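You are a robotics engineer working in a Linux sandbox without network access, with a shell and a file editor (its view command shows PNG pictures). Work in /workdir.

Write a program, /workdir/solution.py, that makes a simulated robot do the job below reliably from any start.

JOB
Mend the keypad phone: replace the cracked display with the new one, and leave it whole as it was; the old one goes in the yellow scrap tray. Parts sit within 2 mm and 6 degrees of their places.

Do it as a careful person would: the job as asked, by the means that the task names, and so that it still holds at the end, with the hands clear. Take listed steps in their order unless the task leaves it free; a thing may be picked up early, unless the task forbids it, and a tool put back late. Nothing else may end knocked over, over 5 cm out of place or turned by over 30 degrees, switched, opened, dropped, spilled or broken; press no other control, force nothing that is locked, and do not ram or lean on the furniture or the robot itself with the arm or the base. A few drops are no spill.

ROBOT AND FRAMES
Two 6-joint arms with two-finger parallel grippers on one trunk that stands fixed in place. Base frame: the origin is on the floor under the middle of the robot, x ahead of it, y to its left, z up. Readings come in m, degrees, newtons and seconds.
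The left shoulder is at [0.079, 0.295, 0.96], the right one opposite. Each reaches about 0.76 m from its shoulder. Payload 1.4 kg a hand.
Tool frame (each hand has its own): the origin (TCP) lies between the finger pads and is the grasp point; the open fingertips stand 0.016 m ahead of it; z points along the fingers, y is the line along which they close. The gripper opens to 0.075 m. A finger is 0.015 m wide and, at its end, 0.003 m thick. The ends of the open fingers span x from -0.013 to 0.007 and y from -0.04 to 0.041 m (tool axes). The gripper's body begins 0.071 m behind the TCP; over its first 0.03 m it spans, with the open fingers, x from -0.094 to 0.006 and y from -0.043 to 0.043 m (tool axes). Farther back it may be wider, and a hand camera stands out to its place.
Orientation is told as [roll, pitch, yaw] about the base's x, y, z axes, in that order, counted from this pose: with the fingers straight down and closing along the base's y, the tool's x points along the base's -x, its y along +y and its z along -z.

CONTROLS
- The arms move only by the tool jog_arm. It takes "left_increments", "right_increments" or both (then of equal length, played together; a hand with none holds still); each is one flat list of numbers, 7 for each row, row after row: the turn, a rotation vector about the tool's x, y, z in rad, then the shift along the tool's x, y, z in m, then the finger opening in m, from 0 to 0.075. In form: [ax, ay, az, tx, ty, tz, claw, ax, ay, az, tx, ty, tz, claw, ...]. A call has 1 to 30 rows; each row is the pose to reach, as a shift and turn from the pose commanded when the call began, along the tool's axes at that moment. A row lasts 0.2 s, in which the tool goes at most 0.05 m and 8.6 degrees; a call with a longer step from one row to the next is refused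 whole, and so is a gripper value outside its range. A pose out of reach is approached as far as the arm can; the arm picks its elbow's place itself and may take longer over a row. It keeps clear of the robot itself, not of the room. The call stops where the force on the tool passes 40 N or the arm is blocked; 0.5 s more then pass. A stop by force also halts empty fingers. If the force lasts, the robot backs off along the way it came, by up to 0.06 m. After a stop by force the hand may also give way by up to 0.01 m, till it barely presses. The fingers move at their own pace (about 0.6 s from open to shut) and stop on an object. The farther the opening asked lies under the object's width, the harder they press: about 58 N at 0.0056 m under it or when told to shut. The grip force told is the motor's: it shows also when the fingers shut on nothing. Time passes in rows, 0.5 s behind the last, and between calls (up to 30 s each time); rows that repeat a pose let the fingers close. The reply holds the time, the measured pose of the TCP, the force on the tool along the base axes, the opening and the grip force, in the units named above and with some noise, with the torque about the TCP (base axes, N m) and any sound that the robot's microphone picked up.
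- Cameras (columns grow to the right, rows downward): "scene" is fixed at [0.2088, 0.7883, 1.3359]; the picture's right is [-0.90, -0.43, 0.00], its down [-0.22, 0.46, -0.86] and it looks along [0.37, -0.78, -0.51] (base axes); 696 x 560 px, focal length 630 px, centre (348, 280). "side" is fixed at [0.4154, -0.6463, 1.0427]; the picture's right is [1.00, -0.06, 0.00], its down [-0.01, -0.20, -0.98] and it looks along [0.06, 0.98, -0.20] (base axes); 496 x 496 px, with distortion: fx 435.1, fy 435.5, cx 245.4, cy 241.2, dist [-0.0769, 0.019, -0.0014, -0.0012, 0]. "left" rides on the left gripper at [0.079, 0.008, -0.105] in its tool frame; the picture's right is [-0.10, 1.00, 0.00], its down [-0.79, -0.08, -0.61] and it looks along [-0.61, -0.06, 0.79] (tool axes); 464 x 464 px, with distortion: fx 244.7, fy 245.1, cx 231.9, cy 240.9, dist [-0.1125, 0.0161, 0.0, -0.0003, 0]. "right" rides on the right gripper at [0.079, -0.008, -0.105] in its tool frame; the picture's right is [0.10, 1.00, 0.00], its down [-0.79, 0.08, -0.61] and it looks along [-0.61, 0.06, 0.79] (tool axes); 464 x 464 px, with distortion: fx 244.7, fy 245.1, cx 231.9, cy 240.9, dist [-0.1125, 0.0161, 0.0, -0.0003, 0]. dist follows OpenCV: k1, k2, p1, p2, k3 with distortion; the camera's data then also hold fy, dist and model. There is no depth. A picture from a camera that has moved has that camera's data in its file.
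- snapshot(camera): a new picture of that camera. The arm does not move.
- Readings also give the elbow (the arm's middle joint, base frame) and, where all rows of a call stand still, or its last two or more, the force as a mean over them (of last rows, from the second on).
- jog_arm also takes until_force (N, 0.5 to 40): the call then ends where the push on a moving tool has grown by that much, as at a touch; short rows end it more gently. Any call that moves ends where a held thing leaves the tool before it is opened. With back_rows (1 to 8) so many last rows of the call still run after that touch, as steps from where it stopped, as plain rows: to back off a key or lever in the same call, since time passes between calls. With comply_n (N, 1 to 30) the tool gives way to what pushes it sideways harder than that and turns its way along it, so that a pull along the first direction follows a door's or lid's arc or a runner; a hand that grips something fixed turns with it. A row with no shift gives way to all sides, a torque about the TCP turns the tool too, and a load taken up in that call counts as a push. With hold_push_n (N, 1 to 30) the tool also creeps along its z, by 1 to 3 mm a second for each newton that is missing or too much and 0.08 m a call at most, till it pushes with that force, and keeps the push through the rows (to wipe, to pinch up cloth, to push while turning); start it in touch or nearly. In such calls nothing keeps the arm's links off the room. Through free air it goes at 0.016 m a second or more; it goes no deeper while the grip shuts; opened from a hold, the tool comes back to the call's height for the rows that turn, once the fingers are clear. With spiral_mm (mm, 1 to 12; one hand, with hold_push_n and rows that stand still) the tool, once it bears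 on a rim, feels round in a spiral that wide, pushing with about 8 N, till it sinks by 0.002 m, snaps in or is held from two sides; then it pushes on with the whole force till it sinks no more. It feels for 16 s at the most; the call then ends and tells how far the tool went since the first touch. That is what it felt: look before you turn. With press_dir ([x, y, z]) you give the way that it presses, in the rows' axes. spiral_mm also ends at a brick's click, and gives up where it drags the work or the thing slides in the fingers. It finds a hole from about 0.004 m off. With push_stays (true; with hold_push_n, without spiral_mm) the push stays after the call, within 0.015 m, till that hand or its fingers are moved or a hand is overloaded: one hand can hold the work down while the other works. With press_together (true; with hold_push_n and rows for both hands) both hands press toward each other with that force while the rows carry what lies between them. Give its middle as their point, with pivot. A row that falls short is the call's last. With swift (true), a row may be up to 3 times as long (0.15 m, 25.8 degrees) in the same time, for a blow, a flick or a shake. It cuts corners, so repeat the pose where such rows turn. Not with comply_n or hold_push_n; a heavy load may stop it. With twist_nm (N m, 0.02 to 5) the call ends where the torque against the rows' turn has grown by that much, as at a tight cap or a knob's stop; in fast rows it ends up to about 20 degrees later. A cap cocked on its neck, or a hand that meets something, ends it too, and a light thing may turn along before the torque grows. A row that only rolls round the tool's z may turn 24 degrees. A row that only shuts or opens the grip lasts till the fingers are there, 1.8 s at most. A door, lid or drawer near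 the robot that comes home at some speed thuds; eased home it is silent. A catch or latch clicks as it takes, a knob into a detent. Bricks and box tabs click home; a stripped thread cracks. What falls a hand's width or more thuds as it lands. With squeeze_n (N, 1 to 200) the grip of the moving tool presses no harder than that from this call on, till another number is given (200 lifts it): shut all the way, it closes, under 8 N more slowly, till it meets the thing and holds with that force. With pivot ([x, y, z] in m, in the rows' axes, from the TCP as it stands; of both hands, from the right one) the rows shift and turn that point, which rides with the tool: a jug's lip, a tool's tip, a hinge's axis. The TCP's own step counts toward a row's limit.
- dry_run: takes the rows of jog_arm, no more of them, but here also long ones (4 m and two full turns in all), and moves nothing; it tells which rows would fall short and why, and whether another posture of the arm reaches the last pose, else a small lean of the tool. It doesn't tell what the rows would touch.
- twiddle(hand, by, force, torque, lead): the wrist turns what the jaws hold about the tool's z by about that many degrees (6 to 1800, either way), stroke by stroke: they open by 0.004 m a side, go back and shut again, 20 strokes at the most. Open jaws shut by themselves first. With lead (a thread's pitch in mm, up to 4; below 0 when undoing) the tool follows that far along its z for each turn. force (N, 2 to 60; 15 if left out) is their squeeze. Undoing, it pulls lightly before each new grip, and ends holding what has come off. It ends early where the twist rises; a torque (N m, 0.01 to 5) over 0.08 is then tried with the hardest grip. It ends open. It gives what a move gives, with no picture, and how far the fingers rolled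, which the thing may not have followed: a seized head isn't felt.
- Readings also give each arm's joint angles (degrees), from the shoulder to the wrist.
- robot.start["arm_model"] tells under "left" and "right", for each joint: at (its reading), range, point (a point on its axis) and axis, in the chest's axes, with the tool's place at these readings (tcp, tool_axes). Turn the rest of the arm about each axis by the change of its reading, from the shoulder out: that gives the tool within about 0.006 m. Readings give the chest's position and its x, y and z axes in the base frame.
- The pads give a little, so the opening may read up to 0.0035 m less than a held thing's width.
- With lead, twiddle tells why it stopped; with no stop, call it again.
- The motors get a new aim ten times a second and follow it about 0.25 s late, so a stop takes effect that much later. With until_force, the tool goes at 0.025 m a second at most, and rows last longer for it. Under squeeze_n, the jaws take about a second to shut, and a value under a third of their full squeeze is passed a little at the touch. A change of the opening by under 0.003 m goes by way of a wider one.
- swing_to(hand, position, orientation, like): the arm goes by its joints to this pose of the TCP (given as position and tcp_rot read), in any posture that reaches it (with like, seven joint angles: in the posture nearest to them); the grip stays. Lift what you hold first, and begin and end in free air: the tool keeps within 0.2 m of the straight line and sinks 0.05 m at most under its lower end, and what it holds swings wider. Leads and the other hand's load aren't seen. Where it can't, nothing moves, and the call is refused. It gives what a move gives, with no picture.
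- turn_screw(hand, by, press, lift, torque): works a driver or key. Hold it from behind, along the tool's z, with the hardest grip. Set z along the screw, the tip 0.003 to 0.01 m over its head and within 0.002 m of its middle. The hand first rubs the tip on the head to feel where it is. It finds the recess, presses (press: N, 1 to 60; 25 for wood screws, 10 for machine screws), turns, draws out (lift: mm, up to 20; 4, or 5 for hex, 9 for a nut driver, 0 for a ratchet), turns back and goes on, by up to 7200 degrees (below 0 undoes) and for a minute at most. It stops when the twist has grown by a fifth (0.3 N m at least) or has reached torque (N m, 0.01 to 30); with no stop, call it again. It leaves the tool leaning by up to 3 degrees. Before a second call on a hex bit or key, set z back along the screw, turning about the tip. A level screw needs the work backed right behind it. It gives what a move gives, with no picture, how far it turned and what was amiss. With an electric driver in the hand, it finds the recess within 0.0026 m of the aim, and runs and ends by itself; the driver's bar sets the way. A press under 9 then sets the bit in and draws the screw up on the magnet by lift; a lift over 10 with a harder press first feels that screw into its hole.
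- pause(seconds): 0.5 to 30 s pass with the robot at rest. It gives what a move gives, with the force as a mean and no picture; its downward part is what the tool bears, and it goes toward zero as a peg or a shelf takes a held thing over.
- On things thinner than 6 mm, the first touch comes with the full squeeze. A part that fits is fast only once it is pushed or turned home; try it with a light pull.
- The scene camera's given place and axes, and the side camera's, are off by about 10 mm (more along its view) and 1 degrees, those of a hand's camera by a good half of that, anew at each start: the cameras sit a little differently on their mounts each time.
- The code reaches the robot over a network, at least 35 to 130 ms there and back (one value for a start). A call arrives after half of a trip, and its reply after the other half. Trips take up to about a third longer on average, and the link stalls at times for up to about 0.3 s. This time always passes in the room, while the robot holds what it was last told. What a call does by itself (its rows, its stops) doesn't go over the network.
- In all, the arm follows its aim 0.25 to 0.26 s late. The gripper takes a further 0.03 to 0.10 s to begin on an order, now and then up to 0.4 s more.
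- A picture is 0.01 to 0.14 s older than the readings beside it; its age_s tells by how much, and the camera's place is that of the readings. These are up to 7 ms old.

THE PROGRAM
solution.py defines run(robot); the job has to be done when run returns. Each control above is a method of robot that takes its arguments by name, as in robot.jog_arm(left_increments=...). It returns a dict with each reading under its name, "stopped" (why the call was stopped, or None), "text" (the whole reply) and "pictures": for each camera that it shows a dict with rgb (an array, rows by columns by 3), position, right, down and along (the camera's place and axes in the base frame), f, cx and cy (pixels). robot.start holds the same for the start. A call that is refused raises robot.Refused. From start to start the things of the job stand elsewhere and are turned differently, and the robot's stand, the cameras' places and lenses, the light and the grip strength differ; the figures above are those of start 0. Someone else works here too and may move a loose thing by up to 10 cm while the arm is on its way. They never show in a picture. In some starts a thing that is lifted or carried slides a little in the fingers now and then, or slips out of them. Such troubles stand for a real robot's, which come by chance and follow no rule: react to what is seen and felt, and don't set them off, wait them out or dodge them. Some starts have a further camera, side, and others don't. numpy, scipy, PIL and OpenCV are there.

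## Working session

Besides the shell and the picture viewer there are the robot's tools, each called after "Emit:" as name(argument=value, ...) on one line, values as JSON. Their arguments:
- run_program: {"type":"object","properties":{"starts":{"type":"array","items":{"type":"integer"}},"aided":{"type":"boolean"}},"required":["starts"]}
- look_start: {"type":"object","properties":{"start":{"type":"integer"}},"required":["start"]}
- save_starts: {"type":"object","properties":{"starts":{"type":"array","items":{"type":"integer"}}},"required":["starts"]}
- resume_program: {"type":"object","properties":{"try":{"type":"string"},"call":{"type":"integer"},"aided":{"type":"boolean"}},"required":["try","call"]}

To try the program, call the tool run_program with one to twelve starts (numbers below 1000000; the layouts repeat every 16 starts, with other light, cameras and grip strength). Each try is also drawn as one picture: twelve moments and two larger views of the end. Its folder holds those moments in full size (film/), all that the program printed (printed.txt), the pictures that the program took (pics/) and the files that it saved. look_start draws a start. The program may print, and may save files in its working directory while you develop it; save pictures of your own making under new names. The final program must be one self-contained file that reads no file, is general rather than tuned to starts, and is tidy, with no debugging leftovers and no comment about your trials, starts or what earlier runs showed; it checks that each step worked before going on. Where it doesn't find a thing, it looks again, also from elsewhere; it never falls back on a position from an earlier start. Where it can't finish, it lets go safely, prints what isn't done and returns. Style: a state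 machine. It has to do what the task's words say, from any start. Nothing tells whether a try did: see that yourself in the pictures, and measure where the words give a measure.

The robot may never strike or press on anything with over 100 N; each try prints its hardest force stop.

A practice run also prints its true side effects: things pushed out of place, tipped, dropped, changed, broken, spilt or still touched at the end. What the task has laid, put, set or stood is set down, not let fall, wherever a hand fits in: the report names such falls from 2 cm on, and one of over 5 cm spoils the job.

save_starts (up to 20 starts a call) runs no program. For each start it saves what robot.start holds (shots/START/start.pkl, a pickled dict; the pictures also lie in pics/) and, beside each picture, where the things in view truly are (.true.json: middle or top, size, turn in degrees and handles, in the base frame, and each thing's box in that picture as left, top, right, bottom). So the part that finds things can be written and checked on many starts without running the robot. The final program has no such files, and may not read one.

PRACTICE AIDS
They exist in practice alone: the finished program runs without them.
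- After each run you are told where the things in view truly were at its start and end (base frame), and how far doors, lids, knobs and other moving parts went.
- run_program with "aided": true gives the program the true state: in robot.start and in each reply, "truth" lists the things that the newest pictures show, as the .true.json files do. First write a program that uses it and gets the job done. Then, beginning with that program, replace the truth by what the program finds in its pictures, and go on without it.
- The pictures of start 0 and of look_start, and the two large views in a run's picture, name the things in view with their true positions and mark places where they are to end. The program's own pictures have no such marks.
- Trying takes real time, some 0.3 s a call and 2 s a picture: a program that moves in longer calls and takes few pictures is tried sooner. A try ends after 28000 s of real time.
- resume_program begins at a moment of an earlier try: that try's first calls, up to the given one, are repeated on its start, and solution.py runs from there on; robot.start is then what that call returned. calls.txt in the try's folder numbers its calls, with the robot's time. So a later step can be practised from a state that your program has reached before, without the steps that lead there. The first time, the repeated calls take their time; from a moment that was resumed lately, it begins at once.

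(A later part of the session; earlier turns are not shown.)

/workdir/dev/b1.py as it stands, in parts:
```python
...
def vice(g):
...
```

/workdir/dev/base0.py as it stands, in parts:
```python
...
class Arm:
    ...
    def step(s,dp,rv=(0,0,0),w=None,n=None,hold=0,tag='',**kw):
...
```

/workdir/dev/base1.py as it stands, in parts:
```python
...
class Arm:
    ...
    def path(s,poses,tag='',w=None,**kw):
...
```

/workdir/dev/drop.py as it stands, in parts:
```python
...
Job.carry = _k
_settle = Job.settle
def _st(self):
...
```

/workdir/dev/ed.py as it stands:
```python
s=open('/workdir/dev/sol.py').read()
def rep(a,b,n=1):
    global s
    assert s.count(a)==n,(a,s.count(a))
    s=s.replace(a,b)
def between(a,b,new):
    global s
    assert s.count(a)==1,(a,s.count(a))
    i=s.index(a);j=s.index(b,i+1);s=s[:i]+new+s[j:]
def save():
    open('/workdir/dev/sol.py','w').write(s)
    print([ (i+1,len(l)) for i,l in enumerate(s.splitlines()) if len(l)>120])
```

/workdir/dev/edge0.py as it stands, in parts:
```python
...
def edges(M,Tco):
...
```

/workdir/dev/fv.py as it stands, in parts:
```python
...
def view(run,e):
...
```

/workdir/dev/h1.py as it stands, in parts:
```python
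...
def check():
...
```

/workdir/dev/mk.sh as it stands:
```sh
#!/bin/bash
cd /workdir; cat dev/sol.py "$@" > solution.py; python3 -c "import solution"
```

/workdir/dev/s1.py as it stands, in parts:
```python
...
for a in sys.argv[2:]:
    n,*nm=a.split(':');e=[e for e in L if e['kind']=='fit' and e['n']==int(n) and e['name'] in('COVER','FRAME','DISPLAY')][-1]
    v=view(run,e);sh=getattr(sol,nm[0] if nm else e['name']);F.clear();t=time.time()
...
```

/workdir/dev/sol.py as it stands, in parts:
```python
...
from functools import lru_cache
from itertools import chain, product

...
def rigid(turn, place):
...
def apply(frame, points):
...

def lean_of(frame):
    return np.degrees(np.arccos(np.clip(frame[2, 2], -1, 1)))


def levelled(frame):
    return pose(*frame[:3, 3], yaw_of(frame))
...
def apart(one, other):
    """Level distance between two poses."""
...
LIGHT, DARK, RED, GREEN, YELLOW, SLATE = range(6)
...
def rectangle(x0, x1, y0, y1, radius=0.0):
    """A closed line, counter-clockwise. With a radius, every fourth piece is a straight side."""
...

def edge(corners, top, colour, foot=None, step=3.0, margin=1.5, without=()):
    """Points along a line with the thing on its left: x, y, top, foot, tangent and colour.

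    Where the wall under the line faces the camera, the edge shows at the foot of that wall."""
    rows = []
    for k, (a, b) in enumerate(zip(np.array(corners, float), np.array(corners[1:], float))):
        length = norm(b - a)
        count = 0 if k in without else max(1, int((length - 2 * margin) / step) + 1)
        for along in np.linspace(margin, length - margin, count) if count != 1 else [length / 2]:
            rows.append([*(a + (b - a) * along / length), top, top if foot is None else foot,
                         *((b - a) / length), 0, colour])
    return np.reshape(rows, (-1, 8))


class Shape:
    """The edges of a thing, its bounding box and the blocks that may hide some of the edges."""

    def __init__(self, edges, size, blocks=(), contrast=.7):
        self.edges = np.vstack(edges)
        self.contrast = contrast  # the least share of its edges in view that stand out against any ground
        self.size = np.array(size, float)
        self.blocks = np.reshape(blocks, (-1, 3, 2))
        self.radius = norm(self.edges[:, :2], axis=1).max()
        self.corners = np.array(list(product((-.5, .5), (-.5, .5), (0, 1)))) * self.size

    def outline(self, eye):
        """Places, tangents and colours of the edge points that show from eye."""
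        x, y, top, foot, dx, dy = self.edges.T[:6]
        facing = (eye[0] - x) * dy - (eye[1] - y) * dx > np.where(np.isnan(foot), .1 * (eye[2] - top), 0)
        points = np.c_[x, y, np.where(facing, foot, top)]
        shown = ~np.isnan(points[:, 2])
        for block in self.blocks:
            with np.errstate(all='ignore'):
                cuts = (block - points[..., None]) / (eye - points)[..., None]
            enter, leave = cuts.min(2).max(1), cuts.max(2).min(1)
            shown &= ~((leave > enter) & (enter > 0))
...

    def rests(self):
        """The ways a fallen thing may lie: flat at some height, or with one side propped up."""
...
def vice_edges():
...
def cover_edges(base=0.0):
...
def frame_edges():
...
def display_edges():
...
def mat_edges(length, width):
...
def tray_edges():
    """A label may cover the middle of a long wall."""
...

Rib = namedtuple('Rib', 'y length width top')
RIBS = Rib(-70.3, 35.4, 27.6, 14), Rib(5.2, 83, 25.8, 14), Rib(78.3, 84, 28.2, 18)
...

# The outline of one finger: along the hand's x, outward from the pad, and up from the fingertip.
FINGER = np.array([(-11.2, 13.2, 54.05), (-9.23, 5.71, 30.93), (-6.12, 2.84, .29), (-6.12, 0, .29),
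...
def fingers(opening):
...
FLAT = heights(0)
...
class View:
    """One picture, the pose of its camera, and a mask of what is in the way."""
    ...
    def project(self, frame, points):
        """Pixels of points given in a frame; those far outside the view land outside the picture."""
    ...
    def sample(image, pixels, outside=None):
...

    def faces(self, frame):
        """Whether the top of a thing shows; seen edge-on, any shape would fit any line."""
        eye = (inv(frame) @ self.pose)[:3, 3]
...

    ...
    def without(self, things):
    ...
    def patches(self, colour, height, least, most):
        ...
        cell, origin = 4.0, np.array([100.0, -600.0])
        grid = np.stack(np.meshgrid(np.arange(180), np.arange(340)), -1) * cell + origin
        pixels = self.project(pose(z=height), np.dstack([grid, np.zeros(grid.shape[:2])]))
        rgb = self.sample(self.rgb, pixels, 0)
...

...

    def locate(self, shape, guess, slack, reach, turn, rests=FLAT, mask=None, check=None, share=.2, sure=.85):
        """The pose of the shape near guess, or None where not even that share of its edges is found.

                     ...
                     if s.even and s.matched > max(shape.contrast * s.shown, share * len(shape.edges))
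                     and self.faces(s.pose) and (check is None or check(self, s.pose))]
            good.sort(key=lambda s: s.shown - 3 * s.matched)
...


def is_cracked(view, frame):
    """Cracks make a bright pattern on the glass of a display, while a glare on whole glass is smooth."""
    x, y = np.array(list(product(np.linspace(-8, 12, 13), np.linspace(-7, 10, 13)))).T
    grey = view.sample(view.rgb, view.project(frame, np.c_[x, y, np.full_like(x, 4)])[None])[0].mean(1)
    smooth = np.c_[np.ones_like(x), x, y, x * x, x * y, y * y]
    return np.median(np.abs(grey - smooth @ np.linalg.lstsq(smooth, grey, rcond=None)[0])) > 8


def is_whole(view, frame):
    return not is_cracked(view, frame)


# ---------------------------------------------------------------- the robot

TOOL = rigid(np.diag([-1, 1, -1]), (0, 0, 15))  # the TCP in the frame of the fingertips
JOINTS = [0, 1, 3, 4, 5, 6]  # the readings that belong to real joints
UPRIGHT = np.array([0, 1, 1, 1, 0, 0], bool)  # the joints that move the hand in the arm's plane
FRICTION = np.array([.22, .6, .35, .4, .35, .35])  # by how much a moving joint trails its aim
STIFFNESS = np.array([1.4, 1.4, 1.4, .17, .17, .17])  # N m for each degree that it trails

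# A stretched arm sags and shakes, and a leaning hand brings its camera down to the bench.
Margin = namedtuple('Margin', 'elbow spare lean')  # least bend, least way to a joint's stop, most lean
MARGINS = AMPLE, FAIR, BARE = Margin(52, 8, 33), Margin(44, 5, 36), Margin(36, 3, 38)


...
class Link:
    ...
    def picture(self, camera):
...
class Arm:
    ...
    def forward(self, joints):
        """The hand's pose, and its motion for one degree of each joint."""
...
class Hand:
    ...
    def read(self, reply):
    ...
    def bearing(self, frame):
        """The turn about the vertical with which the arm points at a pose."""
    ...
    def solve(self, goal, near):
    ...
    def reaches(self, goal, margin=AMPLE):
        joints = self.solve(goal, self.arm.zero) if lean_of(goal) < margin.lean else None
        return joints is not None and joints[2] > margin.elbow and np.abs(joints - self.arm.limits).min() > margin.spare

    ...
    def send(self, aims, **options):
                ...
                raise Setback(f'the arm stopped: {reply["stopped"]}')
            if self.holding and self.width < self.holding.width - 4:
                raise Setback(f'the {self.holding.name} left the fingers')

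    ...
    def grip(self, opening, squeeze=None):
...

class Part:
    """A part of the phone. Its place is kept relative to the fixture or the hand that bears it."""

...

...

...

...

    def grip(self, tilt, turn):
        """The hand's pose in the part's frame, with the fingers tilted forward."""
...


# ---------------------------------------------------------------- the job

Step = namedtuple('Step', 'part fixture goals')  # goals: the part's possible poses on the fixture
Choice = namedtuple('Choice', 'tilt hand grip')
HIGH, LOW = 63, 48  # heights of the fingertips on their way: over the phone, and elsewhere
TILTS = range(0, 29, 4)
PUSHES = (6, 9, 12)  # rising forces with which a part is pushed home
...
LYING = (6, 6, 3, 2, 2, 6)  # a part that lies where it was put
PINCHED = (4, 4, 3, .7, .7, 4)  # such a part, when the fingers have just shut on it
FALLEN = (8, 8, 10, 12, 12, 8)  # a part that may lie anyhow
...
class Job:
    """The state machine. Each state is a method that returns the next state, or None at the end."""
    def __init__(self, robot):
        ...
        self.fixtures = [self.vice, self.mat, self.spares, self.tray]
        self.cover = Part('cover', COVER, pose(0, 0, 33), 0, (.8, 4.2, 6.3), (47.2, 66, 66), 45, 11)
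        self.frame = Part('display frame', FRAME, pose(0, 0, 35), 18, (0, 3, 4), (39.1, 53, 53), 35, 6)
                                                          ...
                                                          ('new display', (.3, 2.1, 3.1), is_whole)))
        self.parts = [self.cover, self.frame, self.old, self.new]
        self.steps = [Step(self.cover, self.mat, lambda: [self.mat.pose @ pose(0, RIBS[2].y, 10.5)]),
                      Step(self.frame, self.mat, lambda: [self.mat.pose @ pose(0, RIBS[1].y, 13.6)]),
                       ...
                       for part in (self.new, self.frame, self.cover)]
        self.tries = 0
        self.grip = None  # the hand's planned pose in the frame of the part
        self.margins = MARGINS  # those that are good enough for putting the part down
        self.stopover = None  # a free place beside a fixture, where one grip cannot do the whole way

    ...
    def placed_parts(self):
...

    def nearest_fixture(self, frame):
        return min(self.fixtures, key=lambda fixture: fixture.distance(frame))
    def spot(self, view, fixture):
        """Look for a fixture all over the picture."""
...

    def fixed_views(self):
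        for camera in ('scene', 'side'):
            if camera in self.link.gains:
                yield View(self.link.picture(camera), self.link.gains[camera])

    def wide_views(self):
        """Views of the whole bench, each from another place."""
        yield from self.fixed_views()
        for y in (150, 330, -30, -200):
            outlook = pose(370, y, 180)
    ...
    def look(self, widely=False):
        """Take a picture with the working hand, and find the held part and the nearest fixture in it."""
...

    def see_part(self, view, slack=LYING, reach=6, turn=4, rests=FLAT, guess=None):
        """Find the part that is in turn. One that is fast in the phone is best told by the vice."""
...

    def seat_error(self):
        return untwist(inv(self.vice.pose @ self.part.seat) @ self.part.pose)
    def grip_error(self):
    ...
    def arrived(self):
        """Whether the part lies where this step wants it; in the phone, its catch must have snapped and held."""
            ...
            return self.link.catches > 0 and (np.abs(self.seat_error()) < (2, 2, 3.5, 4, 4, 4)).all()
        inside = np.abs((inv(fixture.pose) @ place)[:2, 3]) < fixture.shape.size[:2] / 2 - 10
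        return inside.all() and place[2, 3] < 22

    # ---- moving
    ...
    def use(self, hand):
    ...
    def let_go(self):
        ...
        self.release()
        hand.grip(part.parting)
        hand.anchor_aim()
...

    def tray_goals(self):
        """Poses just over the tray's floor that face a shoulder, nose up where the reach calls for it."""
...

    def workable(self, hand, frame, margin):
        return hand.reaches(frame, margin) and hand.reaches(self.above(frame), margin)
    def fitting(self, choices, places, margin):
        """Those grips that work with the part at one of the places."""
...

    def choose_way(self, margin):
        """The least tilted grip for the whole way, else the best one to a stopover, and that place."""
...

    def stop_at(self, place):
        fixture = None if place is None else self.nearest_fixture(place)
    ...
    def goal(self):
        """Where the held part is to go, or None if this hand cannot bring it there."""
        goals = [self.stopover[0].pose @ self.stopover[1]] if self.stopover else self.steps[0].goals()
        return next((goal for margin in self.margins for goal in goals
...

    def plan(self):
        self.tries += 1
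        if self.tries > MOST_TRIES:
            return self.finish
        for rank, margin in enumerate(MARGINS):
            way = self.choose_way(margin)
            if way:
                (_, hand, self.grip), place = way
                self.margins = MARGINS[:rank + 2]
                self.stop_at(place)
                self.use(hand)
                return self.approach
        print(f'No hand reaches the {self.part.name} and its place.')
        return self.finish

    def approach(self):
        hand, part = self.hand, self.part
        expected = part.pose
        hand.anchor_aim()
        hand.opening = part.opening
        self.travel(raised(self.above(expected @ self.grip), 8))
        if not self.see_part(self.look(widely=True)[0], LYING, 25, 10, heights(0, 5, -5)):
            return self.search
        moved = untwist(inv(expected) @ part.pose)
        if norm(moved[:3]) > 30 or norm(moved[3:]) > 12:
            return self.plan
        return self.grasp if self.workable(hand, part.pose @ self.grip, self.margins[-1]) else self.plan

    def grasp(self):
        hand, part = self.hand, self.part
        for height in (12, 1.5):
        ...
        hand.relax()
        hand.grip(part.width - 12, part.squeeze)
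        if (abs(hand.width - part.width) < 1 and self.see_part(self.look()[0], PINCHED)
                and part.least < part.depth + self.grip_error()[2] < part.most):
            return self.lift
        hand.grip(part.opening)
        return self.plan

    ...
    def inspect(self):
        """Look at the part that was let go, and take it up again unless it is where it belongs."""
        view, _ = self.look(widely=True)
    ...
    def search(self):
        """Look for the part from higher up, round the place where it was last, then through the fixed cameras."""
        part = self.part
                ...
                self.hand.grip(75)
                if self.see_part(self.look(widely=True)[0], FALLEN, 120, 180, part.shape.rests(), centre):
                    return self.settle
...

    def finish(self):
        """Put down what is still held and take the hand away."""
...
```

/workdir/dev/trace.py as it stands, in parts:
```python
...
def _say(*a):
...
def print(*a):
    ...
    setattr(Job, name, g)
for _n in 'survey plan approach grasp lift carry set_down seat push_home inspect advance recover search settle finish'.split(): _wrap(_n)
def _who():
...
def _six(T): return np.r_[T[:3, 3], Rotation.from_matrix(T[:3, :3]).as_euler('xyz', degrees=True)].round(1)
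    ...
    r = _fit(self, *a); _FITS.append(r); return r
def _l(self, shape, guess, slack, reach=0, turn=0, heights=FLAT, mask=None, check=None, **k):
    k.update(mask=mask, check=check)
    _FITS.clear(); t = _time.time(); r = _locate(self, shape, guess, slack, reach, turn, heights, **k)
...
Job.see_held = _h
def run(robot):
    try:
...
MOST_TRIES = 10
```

```bash
cd /workdir && python3 - <<'E'
import sys; sys.path.insert(0,'dev'); from ed import *
# ---- shapes
rep('''    """The edges of a thing, its bounding box and the blocks that may hide some of the edges."""

    def __init__(self, edges, size, blocks=(), contrast=.7):
        self.edges = np.vstack(edges)
        self.contrast = contrast  # the least share of its edges in view that stand out against any ground
        self.size = np.array(size, float)
        self.blocks = np.reshape(blocks, (-1, 3, 2))
''','''    """The edges of a thing, its bounding box, the boxes it is built of, and those that may hide its edges."""

    def __init__(self, edges, size, boxes=None, blinds=(), contrast=.7, check=None):
        self.edges = np.vstack(edges)
        self.size = np.array(size, float)
        self.boxes = boxes or [box(*size)]
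        self.blinds = blinds
        self.contrast = contrast  # the least share of its edges in view that stand out against any ground
        self.check = check  # tells it from things with the same edges
''')
rep('''        for block in self.blocks:
            with np.errstate(all='ignore'):
                cuts = (block - points[..., None]) / (eye - points)[..., None]
''','''        for blind in self.blinds:
            with np.errstate(all='ignore'):
                cuts = (blind - points[..., None]) / (eye - points)[..., None]
''')
rep('''def edge(corners, top,''','''def box(length, width, top, x=0.0, y=0.0, foot=0.0):
    """The ranges of x, y and z."""
    return np.array([(x - length / 2, x + length / 2), (y - width / 2, y + width / 2), (foot, top)])


def grid(length, width, step=5.0):
    """Points all over a level rectangle about the origin."""
    xs, ys = (np.linspace(-side / 2, side / 2, int(side / step) + 2) for side in (length, width))
    return np.array(list(product(xs, ys, [0])))


def edge(corners, top,''')
between("Rib = namedtuple(", "# The outline of one finger", '''def roughness(grey):
    """How far samples on a square grid stray from a smooth shading."""
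    x, y = grid(2, 2, 2 / (np.sqrt(len(grey)) - 1.5)).T[:2]
    smooth = np.c_[np.ones_like(x), x, y, x * x, x * y, y * y]
    return np.median(np.abs(grey - smooth @ np.linalg.lstsq(smooth, grey, rcond=None)[0]))


Rib = namedtuple('Rib', 'y length width top')
RIBS = Rib(-70.3, 35.4, 27.6, 14), Rib(5.2, 83, 25.8, 14), Rib(78.3, 84, 28.2, 18)
VICE_BOXES = [box(184, 90, 9), box(24, 134, 7), box(144, 50, 31), box(112, 45, 35), box(28, 18, 30, -86)]
VICE_BLINDS = [box(106, 42, 34, foot=10), box(13, 50, 29, -65.5, foot=10), box(13, 50, 29, 65.5, foot=10),
               box(14, 18, 30, -93, foot=12), box(176, 88, 7, -2)]
TRAY_BOXES = [box(100, 120, 4), box(6, 120, 28, 47), box(6, 120, 28, -47),
              box(100, 6, 28, 0, 57), box(100, 6, 28, 0, -57)]
VICE = Shape(vice_edges(), (200, 134, 43), VICE_BOXES, VICE_BLINDS)
CLOSED_PHONE = Shape(vice_edges() + cover_edges(33), VICE.size, VICE_BOXES, VICE_BLINDS, contrast=.6)
RIBBED_MAT = Shape(mat_edges(190, 230)
                   + [edge(rectangle(-r.length / 2, r.length / 2, r.y - r.width / 2, r.y + r.width / 2),
                           r.top, LIGHT, step=4) for r in RIBS], (190, 230, 18),
                   [box(190, 230, 2)] + [box(r.length, r.width, r.top, 0, r.y) for r in RIBS], contrast=.6)
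SPARES_MAT = Shape(mat_edges(90, 90), (90, 90, 14), [box(90, 90, 2), box(27, 27, 14)])
TRAY = Shape(tray_edges(), (100, 120, 28), TRAY_BOXES)
COVER = Shape(cover_edges(), (112, 48, 9))
FRAME = Shape(frame_edges(), (100, 40, 8))
OLD_DISPLAY = Shape(display_edges(), (36, 34, 4), contrast=.6, check=is_cracked)
NEW_DISPLAY = Shape(display_edges(), (36, 34, 4), contrast=.6, check=is_whole)
DISPLAY_BACK = Shape([edge(rectangle(-18.15, 18.15, -17.15, 17.15), 4, LIGHT, step=1.5)], (36, 34, 4), check=is_blank)

''')
between("def roughness(grey):", "Rib = namedtuple(", '''def is_cracked(view, frame):
    """Cracks make a bright pattern on the glass of a display, while a glare on whole glass is smooth."""
    points = grid(20, 17, 1.5) + (2, 1.5, 4)
    x, y, grey = *points.T[:2], view.colours(frame, points).mean(1)
    smooth = np.c_[np.ones_like(x), x, y, x * x, x * y, y * y]
    return np.median(np.abs(grey - smooth @ np.linalg.lstsq(smooth, grey, rcond=None)[0])) > 8


def is_whole(view, frame):
    return not is_cracked(view, frame)


def is_blank(view, frame):
    """The back of a display is plain white."""
    rgb = view.colours(frame, grid(28, 26, 2) + (0, 0, 4))
    white = np.median(rgb)
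    return white > 150 and np.mean(np.abs(rgb - white).max(1) < .15 * white) > .8


''')
import ed
i=ed.s.rindex('def is_cracked(view, frame):'); j=ed.s.index('# ---------------------------------------------------------------- the robot')
ed.s=ed.s[:i]+ed.s[j:]
rep('''    def faces(self, frame):''','''    def colours(self, frame, points):
        return self.sample(self.rgb, self.project(frame, points)[None])[0]

    def faces(self, frame):''')
rep("        grid = np.stack(np.meshgrid(np.arange(180), np.arange(340)), -1) * cell + origin\n        pixels = self.project(pose(z=height), np.dstack([grid, np.zeros(grid.shape[:2])]))",
    "        places = np.stack(np.meshgrid(np.arange(180), np.arange(340)), -1) * cell + origin\n        pixels = self.project(pose(z=height), np.dstack([places, np.zeros(places.shape[:2])]))")
rep('''mask=None, check=None, share=.2, sure=.85):''','''mask=None, allow=None, share=.2, sure=.85):''')
rep('''                     and self.faces(s.pose) and (check is None or check(self, s.pose))]''','''                     and self.faces(s.pose) and (shape.check is None or shape.check(self, s.pose))
                     and (allow is None or allow(s.pose))]''')
# ---- hand
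rep('''# least bend, least way to a joint's stop, most lean
''','''# least bend, least way to a joint's stop, most lean
MOST_ROLL = 58  # the hand is slim at its sides
''')
rep('''        joints = self.solve(goal, self.arm.zero) if lean_of(goal) < margin.lean else None
''','''        pitch, roll = np.degrees(np.abs([np.arctan2(goal[2, 0], goal[2, 2]), np.arcsin(goal[2, 1])]))
        joints = self.solve(goal, self.arm.zero) if pitch < margin.lean and roll < MOST_ROLL else None
''')
rep('''def lean_of(frame):
    return np.degrees(np.arccos(np.clip(frame[2, 2], -1, 1)))


''','')
rep('''self.holding and self.width < self.holding.width - 4:''','''self.holding and abs(self.width - self.holding.hold.width) > 3.5:''')
# ---- parts
between("class Part:", "# ---------------------------------------------------------------- the job", '''# A way to hold a part: where along it and how turned, the least, best and most height of the fingertips
# above its bottom, and the fingers' opening when they come, hold and leave, and as it is asked of them.
Hold = namedtuple('Hold', 'x turn least depth most coming width leaving asked')
COVER_HOLDS = Hold(0, 0, .8, 4.2, 6.3, 66, 47.2, 66, 35), Hold(27, 0, 0, 4, 6.3, 15, 27, 15, 33)
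FRAME_HOLDS = Hold(18, 0, 0, 3, 4, 53, 39.1, 53, 27), Hold(27, 0, -3, 1.5, 3.5, 14, 25, 14, 31)
CROSSWISE = Hold(0, 90, -3, 1.5, 3, 44, 35, 42, 23)
OLD_HOLDS = Hold(0, 0, -3, 1.7, 3, 42, 33, 39, 21), CROSSWISE
NEW_HOLDS = Hold(0, 0, .3, 2.1, 3.1, 42, 33, 39, 21), CROSSWISE


class Part:
    """A part of the phone. Its place is kept relative to the fixture or the hand that bears it.

    Only its first hold will do in the phone; the other, in its window or crosswise, is for tight places."""

    def __init__(self, name, sides, holds, seat, squeeze, clear):
        self.name, self.sides, self.holds = name, sides, holds
        self.shape, self.hold = sides[0], holds[0]
        self.seat = seat  # its pose in the vice
        self.squeeze = squeeze
        self.clear = clear  # the height above its seat from which on nothing touches it
        self.base, self.offset, self.fast = None, np.eye(4), False

    @property
    def pose(self):
        return self.base.pose @ self.offset

    def put(self, base, frame):
        self.base, self.offset, self.fast = base, inv(base.pose) @ frame, False

    def fasten(self, vice):
        self.base, self.offset, self.fast = vice, self.seat, True


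def grip_pose(hold, tilt=0, turn=0):
    """The hand's pose in the part's frame, with the fingers tilted forward."""
    return pose(hold.x, 0, hold.depth + 6.7 * abs(np.sin(np.radians(tilt))), hold.turn + turn, -tilt)


''')
rep("TILTS = range(0, 29, 4)","TILTS = (0, 4, 8, 12, 16, 20, 24, 28, -10, -20, -30)")
between("        self.cover = Part(", "        self.parts = [", '''        self.cover = Part('cover', [COVER], COVER_HOLDS, pose(0, 0, 33), 45, 11)
        self.frame = Part('display frame', [FRAME], FRAME_HOLDS, pose(0, 0, 35), 35, 6)
        self.old = Part('cracked display', [OLD_DISPLAY, DISPLAY_BACK], OLD_HOLDS, pose(26, 0, 35), 25, 4)
        self.new = Part('new display', [NEW_DISPLAY, DISPLAY_BACK], NEW_HOLDS, pose(26, 0, 35), 25, 4)
''')
between("        self.steps = [Step(self.cover", "        self.tries = 0", '''        self.steps = [Step(self.cover, self.mat), Step(self.frame, self.mat), Step(self.old, self.tray),
                      Step(self.new, self.vice), Step(self.frame, self.vice), Step(self.cover, self.vice)]
''')
rep("Step = namedtuple('Step', 'part fixture goals')  # goals: the part's possible poses on the fixture","Step = namedtuple('Step', 'part fixture')")
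rep('''        self.tries = 0
        self.grip''','''        self.tries = 0
        self.misses = []  # the holds that failed on the part where it lies now
        self.grip''')
between("    def see_part(self", "    def seat_error", '''    def see_part(self, view, slack=LYING, reach=6, turn=4, rests=FLAT):
        """Find the part that is in turn. One that is fast in the phone is best told by the vice."""
        part = self.part
        seen = view.locate(part.shape, part.pose, slack, reach, turn, rests, view.without(self.loose_parts()))
        if seen is not None and not (part.fast and np.abs(apply(seen - part.pose, part.shape.corners)).max() < 4):
            part.put(self.nearest_fixture(seen), seen)
        return seen is not None

    def see_lost(self, view, centre):
        """Find the part anywhere round centre, however it lies."""
        part, mask = self.part, view.without(self.loose_parts())
        for shape in part.sides:
            seen = view.locate(shape, centre, FALLEN, 120, 180, shape.rests(), mask, self.may_lie, share=.7)
            if seen is not None:
                part.shape = shape
                part.put(self.nearest_fixture(seen), seen)
                return True
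        return False

    def may_lie(self, frame):
        """Whether the part would rest on something, and short of the leaflet with its pictures of the parts."""
        gap = self.gap(apply(frame, grid(*self.part.shape.size[:2] - 8)))
        return -9 < gap < 6 and frame[0, 3] < self.extent()[1] + 20

''')
rep('''    def nearest_fixture(self, frame):''','''    def loose_parts(self):
        """Those that lie about, other than the one in turn."""
        return [part for part in self.placed_parts() if part is not self.part and not part.fast]

    def extent(self):
        """The nearest and the farthest x of the things on the bench."""
        xs = [apply(fixture.pose, fixture.shape.corners)[:, 0] for fixture in self.fixtures]
        return np.min(xs), np.max(xs)

    def gap(self, points):
        """The least height of these points over the bench and all that is on it, save the part in turn."""
        gaps = [points[:, 2]]
        for thing in self.fixtures + [part for part in self.placed_parts() if part is not self.part]:
            x, y, z = apply(inv(thing.pose), points).T
            gaps += [z[(x0 < x) & (x < x1) & (y0 < y) & (y < y1)] - top
                     for (x0, x1), (y0, y1), (_, top) in thing.shape.boxes]
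        return np.concatenate(gaps).min()

    def nearest_fixture(self, frame):''')
rep('''        inside = np.abs((inv(fixture.pose) @ place)[:2, 3]) < fixture.shape.size[:2] / 2 - 10
        return inside.all() and place[2, 3] < 22
''','''        if fixture is self.mat:
            return apart(place, self.goals()[0]) < 15
        inside = np.abs((inv(fixture.pose) @ place)[:2, 3]) < fixture.shape.size[:2] / 2 - 15
        return inside.all() and place[2, 3] < 15
''')
rep('''        hand.grip(part.parting)''','''        hand.grip(part.hold.leaving)''')
between("    def tray_goals(self):", "    def workable(self", '''    def perches(self):
        """The part's place on the ribbed mat, if it has one."""
        ribs = {self.frame: pose(0, RIBS[1].y, 13.6), self.cover: pose(0, RIBS[2].y, 10.5)}
        return [self.mat.pose @ ribs[self.part]] if self.part in ribs else []

    def goals(self):
        """The poses in which the part may end this step. In the tray its nose is up where the reach calls for it."""
        fixture = self.steps[0].fixture
        if fixture is self.tray:
            return [rigid(hand.bearing(fixture.pose), fixture.pose[:3, 3])
                    @ pose(-12, 0, 6 + 18 * np.sin(np.radians(pitch)), 0, -pitch)
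                    for pitch, hand in product(range(0, 37, 4), self.hands)]
        return self.perches() if fixture is self.mat else [fixture.pose @ self.part.seat]

    def free_places(self):
        """Poses on flat ground, among the things on the bench, with room for the part and the fingers."""
        room, front = grid(*self.part.shape.size[:2] + (36, 44)), self.extent()[0] + self.part.shape.radius
        middle = (self.part.pose + self.steps[0].fixture.pose) / 2
        spots = [self.vice.pose @ pose(x, y) for x in range(-160, 21, 20) for y in range(-330, 331, 30)]
        spots = sorted((spot for spot in spots if spot[0, 3] > front), key=lambda spot: apart(spot, middle))
        places = self.perches()
        for yaw in (0, 50, -50, 90, -90):
            turned = (spot @ pose(yaw=yaw) for spot in spots)
            places += islice((place for place in turned if self.gap(apply(place, room)) > -3), 20)
        return places

    def drawback(self, hold):
        """Grows with how far the fingers would run into things, and with the hold's misses so far."""
        tips = fingers(hold.coming).edges[:, :3]
        clash = -self.gap(apply(self.part.pose @ grip_pose(hold), tips))
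        return max(clash, 0) + .4 * self.misses.count(hold) + 2 * self.part.holds.index(hold)

''')
rep("from itertools import chain, product","from itertools import chain, islice, product")
between("    def choose_way(self", "    def stop_at(self", '''    def choices(self, hold):
        hands = sorted(self.hands, key=lambda hand: hand is not self.hand)
        return [Choice(tilt, hand, grip_pose(hold, tilt, turn)) for tilt, hand, turn in product(TILTS, hands, (0, 180))]

    def choose_way(self, hold, margin):
        """The least tilted grip for the whole way, else the best one to a stopover, and that place."""
        part, goals = self.part, self.goals()
        takes = list(self.fitting(self.choices(hold), [part.pose], margin))
        if hold is part.holds[0] or self.steps[0].fixture is not self.vice:
            for choice in self.fitting(takes, goals, margin):
                return choice, None
        gives, ways = list(self.fitting(self.choices(part.holds[0]), goals, margin)), []
        for place in self.free_places() if takes and gives else ():
            first, second = (next(self.fitting(some, [place], margin), None) for some in (takes, gives))
            if first and second:
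                ways.append((abs(first.tilt) + abs(second.tilt), first, place))
        return min(ways, key=lambda way: way[0])[1:] if ways else None

''')
rep("if self.stopover else self.steps[0].goals()","if self.stopover else self.goals()")
between("    def plan(self):", "    def approach(self):", '''    def plan(self):
        part = self.part
        self.tries += 1
        if self.tries > MOST_TRIES:
            return self.finish
        if part is self.new and part.shape is DISPLAY_BACK:
            print(f'The {part.name} lies face down.')
            return self.finish
        holds = part.holds[:1] if part.fast else sorted(part.holds, key=self.drawback)
        for hold, (rank, margin) in product(holds, enumerate(MARGINS)):
            way = self.choose_way(hold, margin)
            if way:
                (_, hand, self.grip), place = way
                part.hold, self.margins = hold, MARGINS[:rank + 2]
                self.stop_at(place)
                self.use(hand)
                return self.approach
        print(f'No hand reaches the {part.name} and its place.')
        return self.finish

''')
rep("hand.opening = part.opening","hand.opening = part.hold.coming")
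rep('''        hand, part = self.hand, self.part
        for height in (12, 1.5):''','''        hand, part, hold = self.hand, self.part, self.part.hold
        self.misses.append(hold)
        for height in (12, 1.5):''')
rep('''        hand.grip(part.width - 12, part.squeeze)
        if (abs(hand.width - part.width) < 1 and self.see_part(self.look()[0], PINCHED)
                and part.least < part.depth + self.grip_error()[2] < part.most):
            return self.lift
        hand.grip(part.opening)
''','''        hand.grip(hold.asked, part.squeeze)
        if (abs(hand.width - hold.width) < 1 and self.see_part(self.look()[0], PINCHED)
                and hold.least < hold.depth + self.grip_error()[2] < hold.most):
            self.misses.clear()
            return self.lift
        hand.grip(hold.coming)
''')
rep('''            return self.search
        return self.advance if self.arrived() else self.plan

    def advance(self):''','''            return self.search
        return self.judge

    def judge(self):
        """Take the part up again unless it is where it belongs."""
        return self.advance if self.arrived() else self.plan

    def advance(self):''')
rep('''"""Look at the part that was let go, and take it up again unless it is where it belongs."""''','''"""Look at the part that was let go."""''')
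rep('''round the place where it was last, then through the fixed cameras."""''','''from several sides of the place where it was last."""''')
between("                if self.see_part(self.look(widely=True)[0], FALLEN, 120", "    def finish(self):", '''                if self.see_lost(self.look(widely=True)[0], centre):
                    return self.judge
        print(f'The {part.name} is not to be found.')
        return self.finish

''')
rep('''    def fixed_views(self):
        for camera in ('scene', 'side'):
            if camera in self.link.gains:
                yield View(self.link.picture(camera), self.link.gains[camera])

''','')
rep('''        yield from self.fixed_views()
''','''        for camera in ('scene', 'side'):
            if camera in self.link.gains:
                yield View(self.link.picture(camera), self.link.gains[camera])
''')
save()
E
sed -i 's/mask=None, check=None, \*\*k/mask=None, allow=None, **k/; s/k.update(mask=mask, check=check)/k.update(mask=mask, allow=allow)/; s/search settle finish/search finish/' dev/trace.py
python3 - <<'E'
p='/workdir/dev/drop.py'; s=open(p).read()
i=s.index('_settle = Job.settle'); open(p,'w').write(s[:i])
p='/workdir/dev/trace.py'; s=open(p).read()
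s=s.replace("def run(robot):","""_sl = Job.see_lost
def _lo(self, *a):
    r = _sl(self, *a); p = self.part
    if r: _say('== FOUND', 'BACK' if p.shape is DISPLAY_BACK else '', p.base.name[:6], _six(p.offset).round().astype(int).tolist())
    return r
Job.see_lost = _lo
_ap = Job.approach
def _a(self):
    p = self.part; _say('      hold', p.holds.index(p.hold), [round(self.drawback(h), 1) for h in p.holds], self.hand.side, _six(self.grip), 'stop', self.stopover and (self.stopover[0].name, _six(self.stopover[1])))
    if p.hold is not p.holds[0]: _say('== ALT')
    return _ap(self)
Job.approach = _a
def run(robot):""")
open(p,'w').write(s)
E
sed -i "s/in('COVER','FRAME','DISPLAY')/in('COVER','FRAME','DISPLAY','OLD_DISPLAY','NEW_DISPLAY','DISPLAY_BACK')/" dev/fv.py dev/s1.py
echo "sol.DISPLAY=Shape(display_edges(),(36,34,4),contrast=.6)" > /tmp/x && sed -i '/^import sol$/r /tmp/x' dev/fv.py
dev/mk.sh dev/trace.py dev/drop.py; grep -n "pedestal\|PEDESTAL" dev/*.py | head -3
python3 dev/s1.py 030_start22 83:DISPLAY_BACK && cp /tmp/a.png /tmp/a1.png; python3 dev/s1.py 030_start27 79:DISPLAY_BACK 118:DISPLAY_BACK;  python3 dev/s1.py 030_start29 75:DISPLAY_BACK;  python3 dev/s1.py 030_start17 143:DISPLAY_BACK
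```

```text
[]
83:DISPLAY_BACK False [(88, 88, True), (88, 88, True), (88, 88, True), (88, 88, True)] 49 [457.8 142.5   6. ] [ -14.7    6.5 -145.7] 10
79:DISPLAY_BACK True [(88, 88, True), (88, 88, True), (88, 88, True), (47, 88, True)] 4 [550.4   6.1   3.1] [   0.1    0.4 -140.9] 0
118:DISPLAY_BACK False [(88, 88, True), (88, 88, True), (88, 88, True), (88, 88, True)] 49 [492.2  63.6   5.9] [ 13.7   0.2 -36.3] 8
75:DISPLAY_BACK False [(88, 88, True), (88, 88, True), (88, 88, True), (88, 88, True)] 49 [504.7 -72.1   0.1] [   1.2   -0.5 -118. ] 9
143:DISPLAY_BACK False [(85, 88, True), (84, 88, True), (80, 88, True), (80, 88, True)] 49 [456.7 234.4  24.5] [-49.3  -0.9   3.8] 10
```

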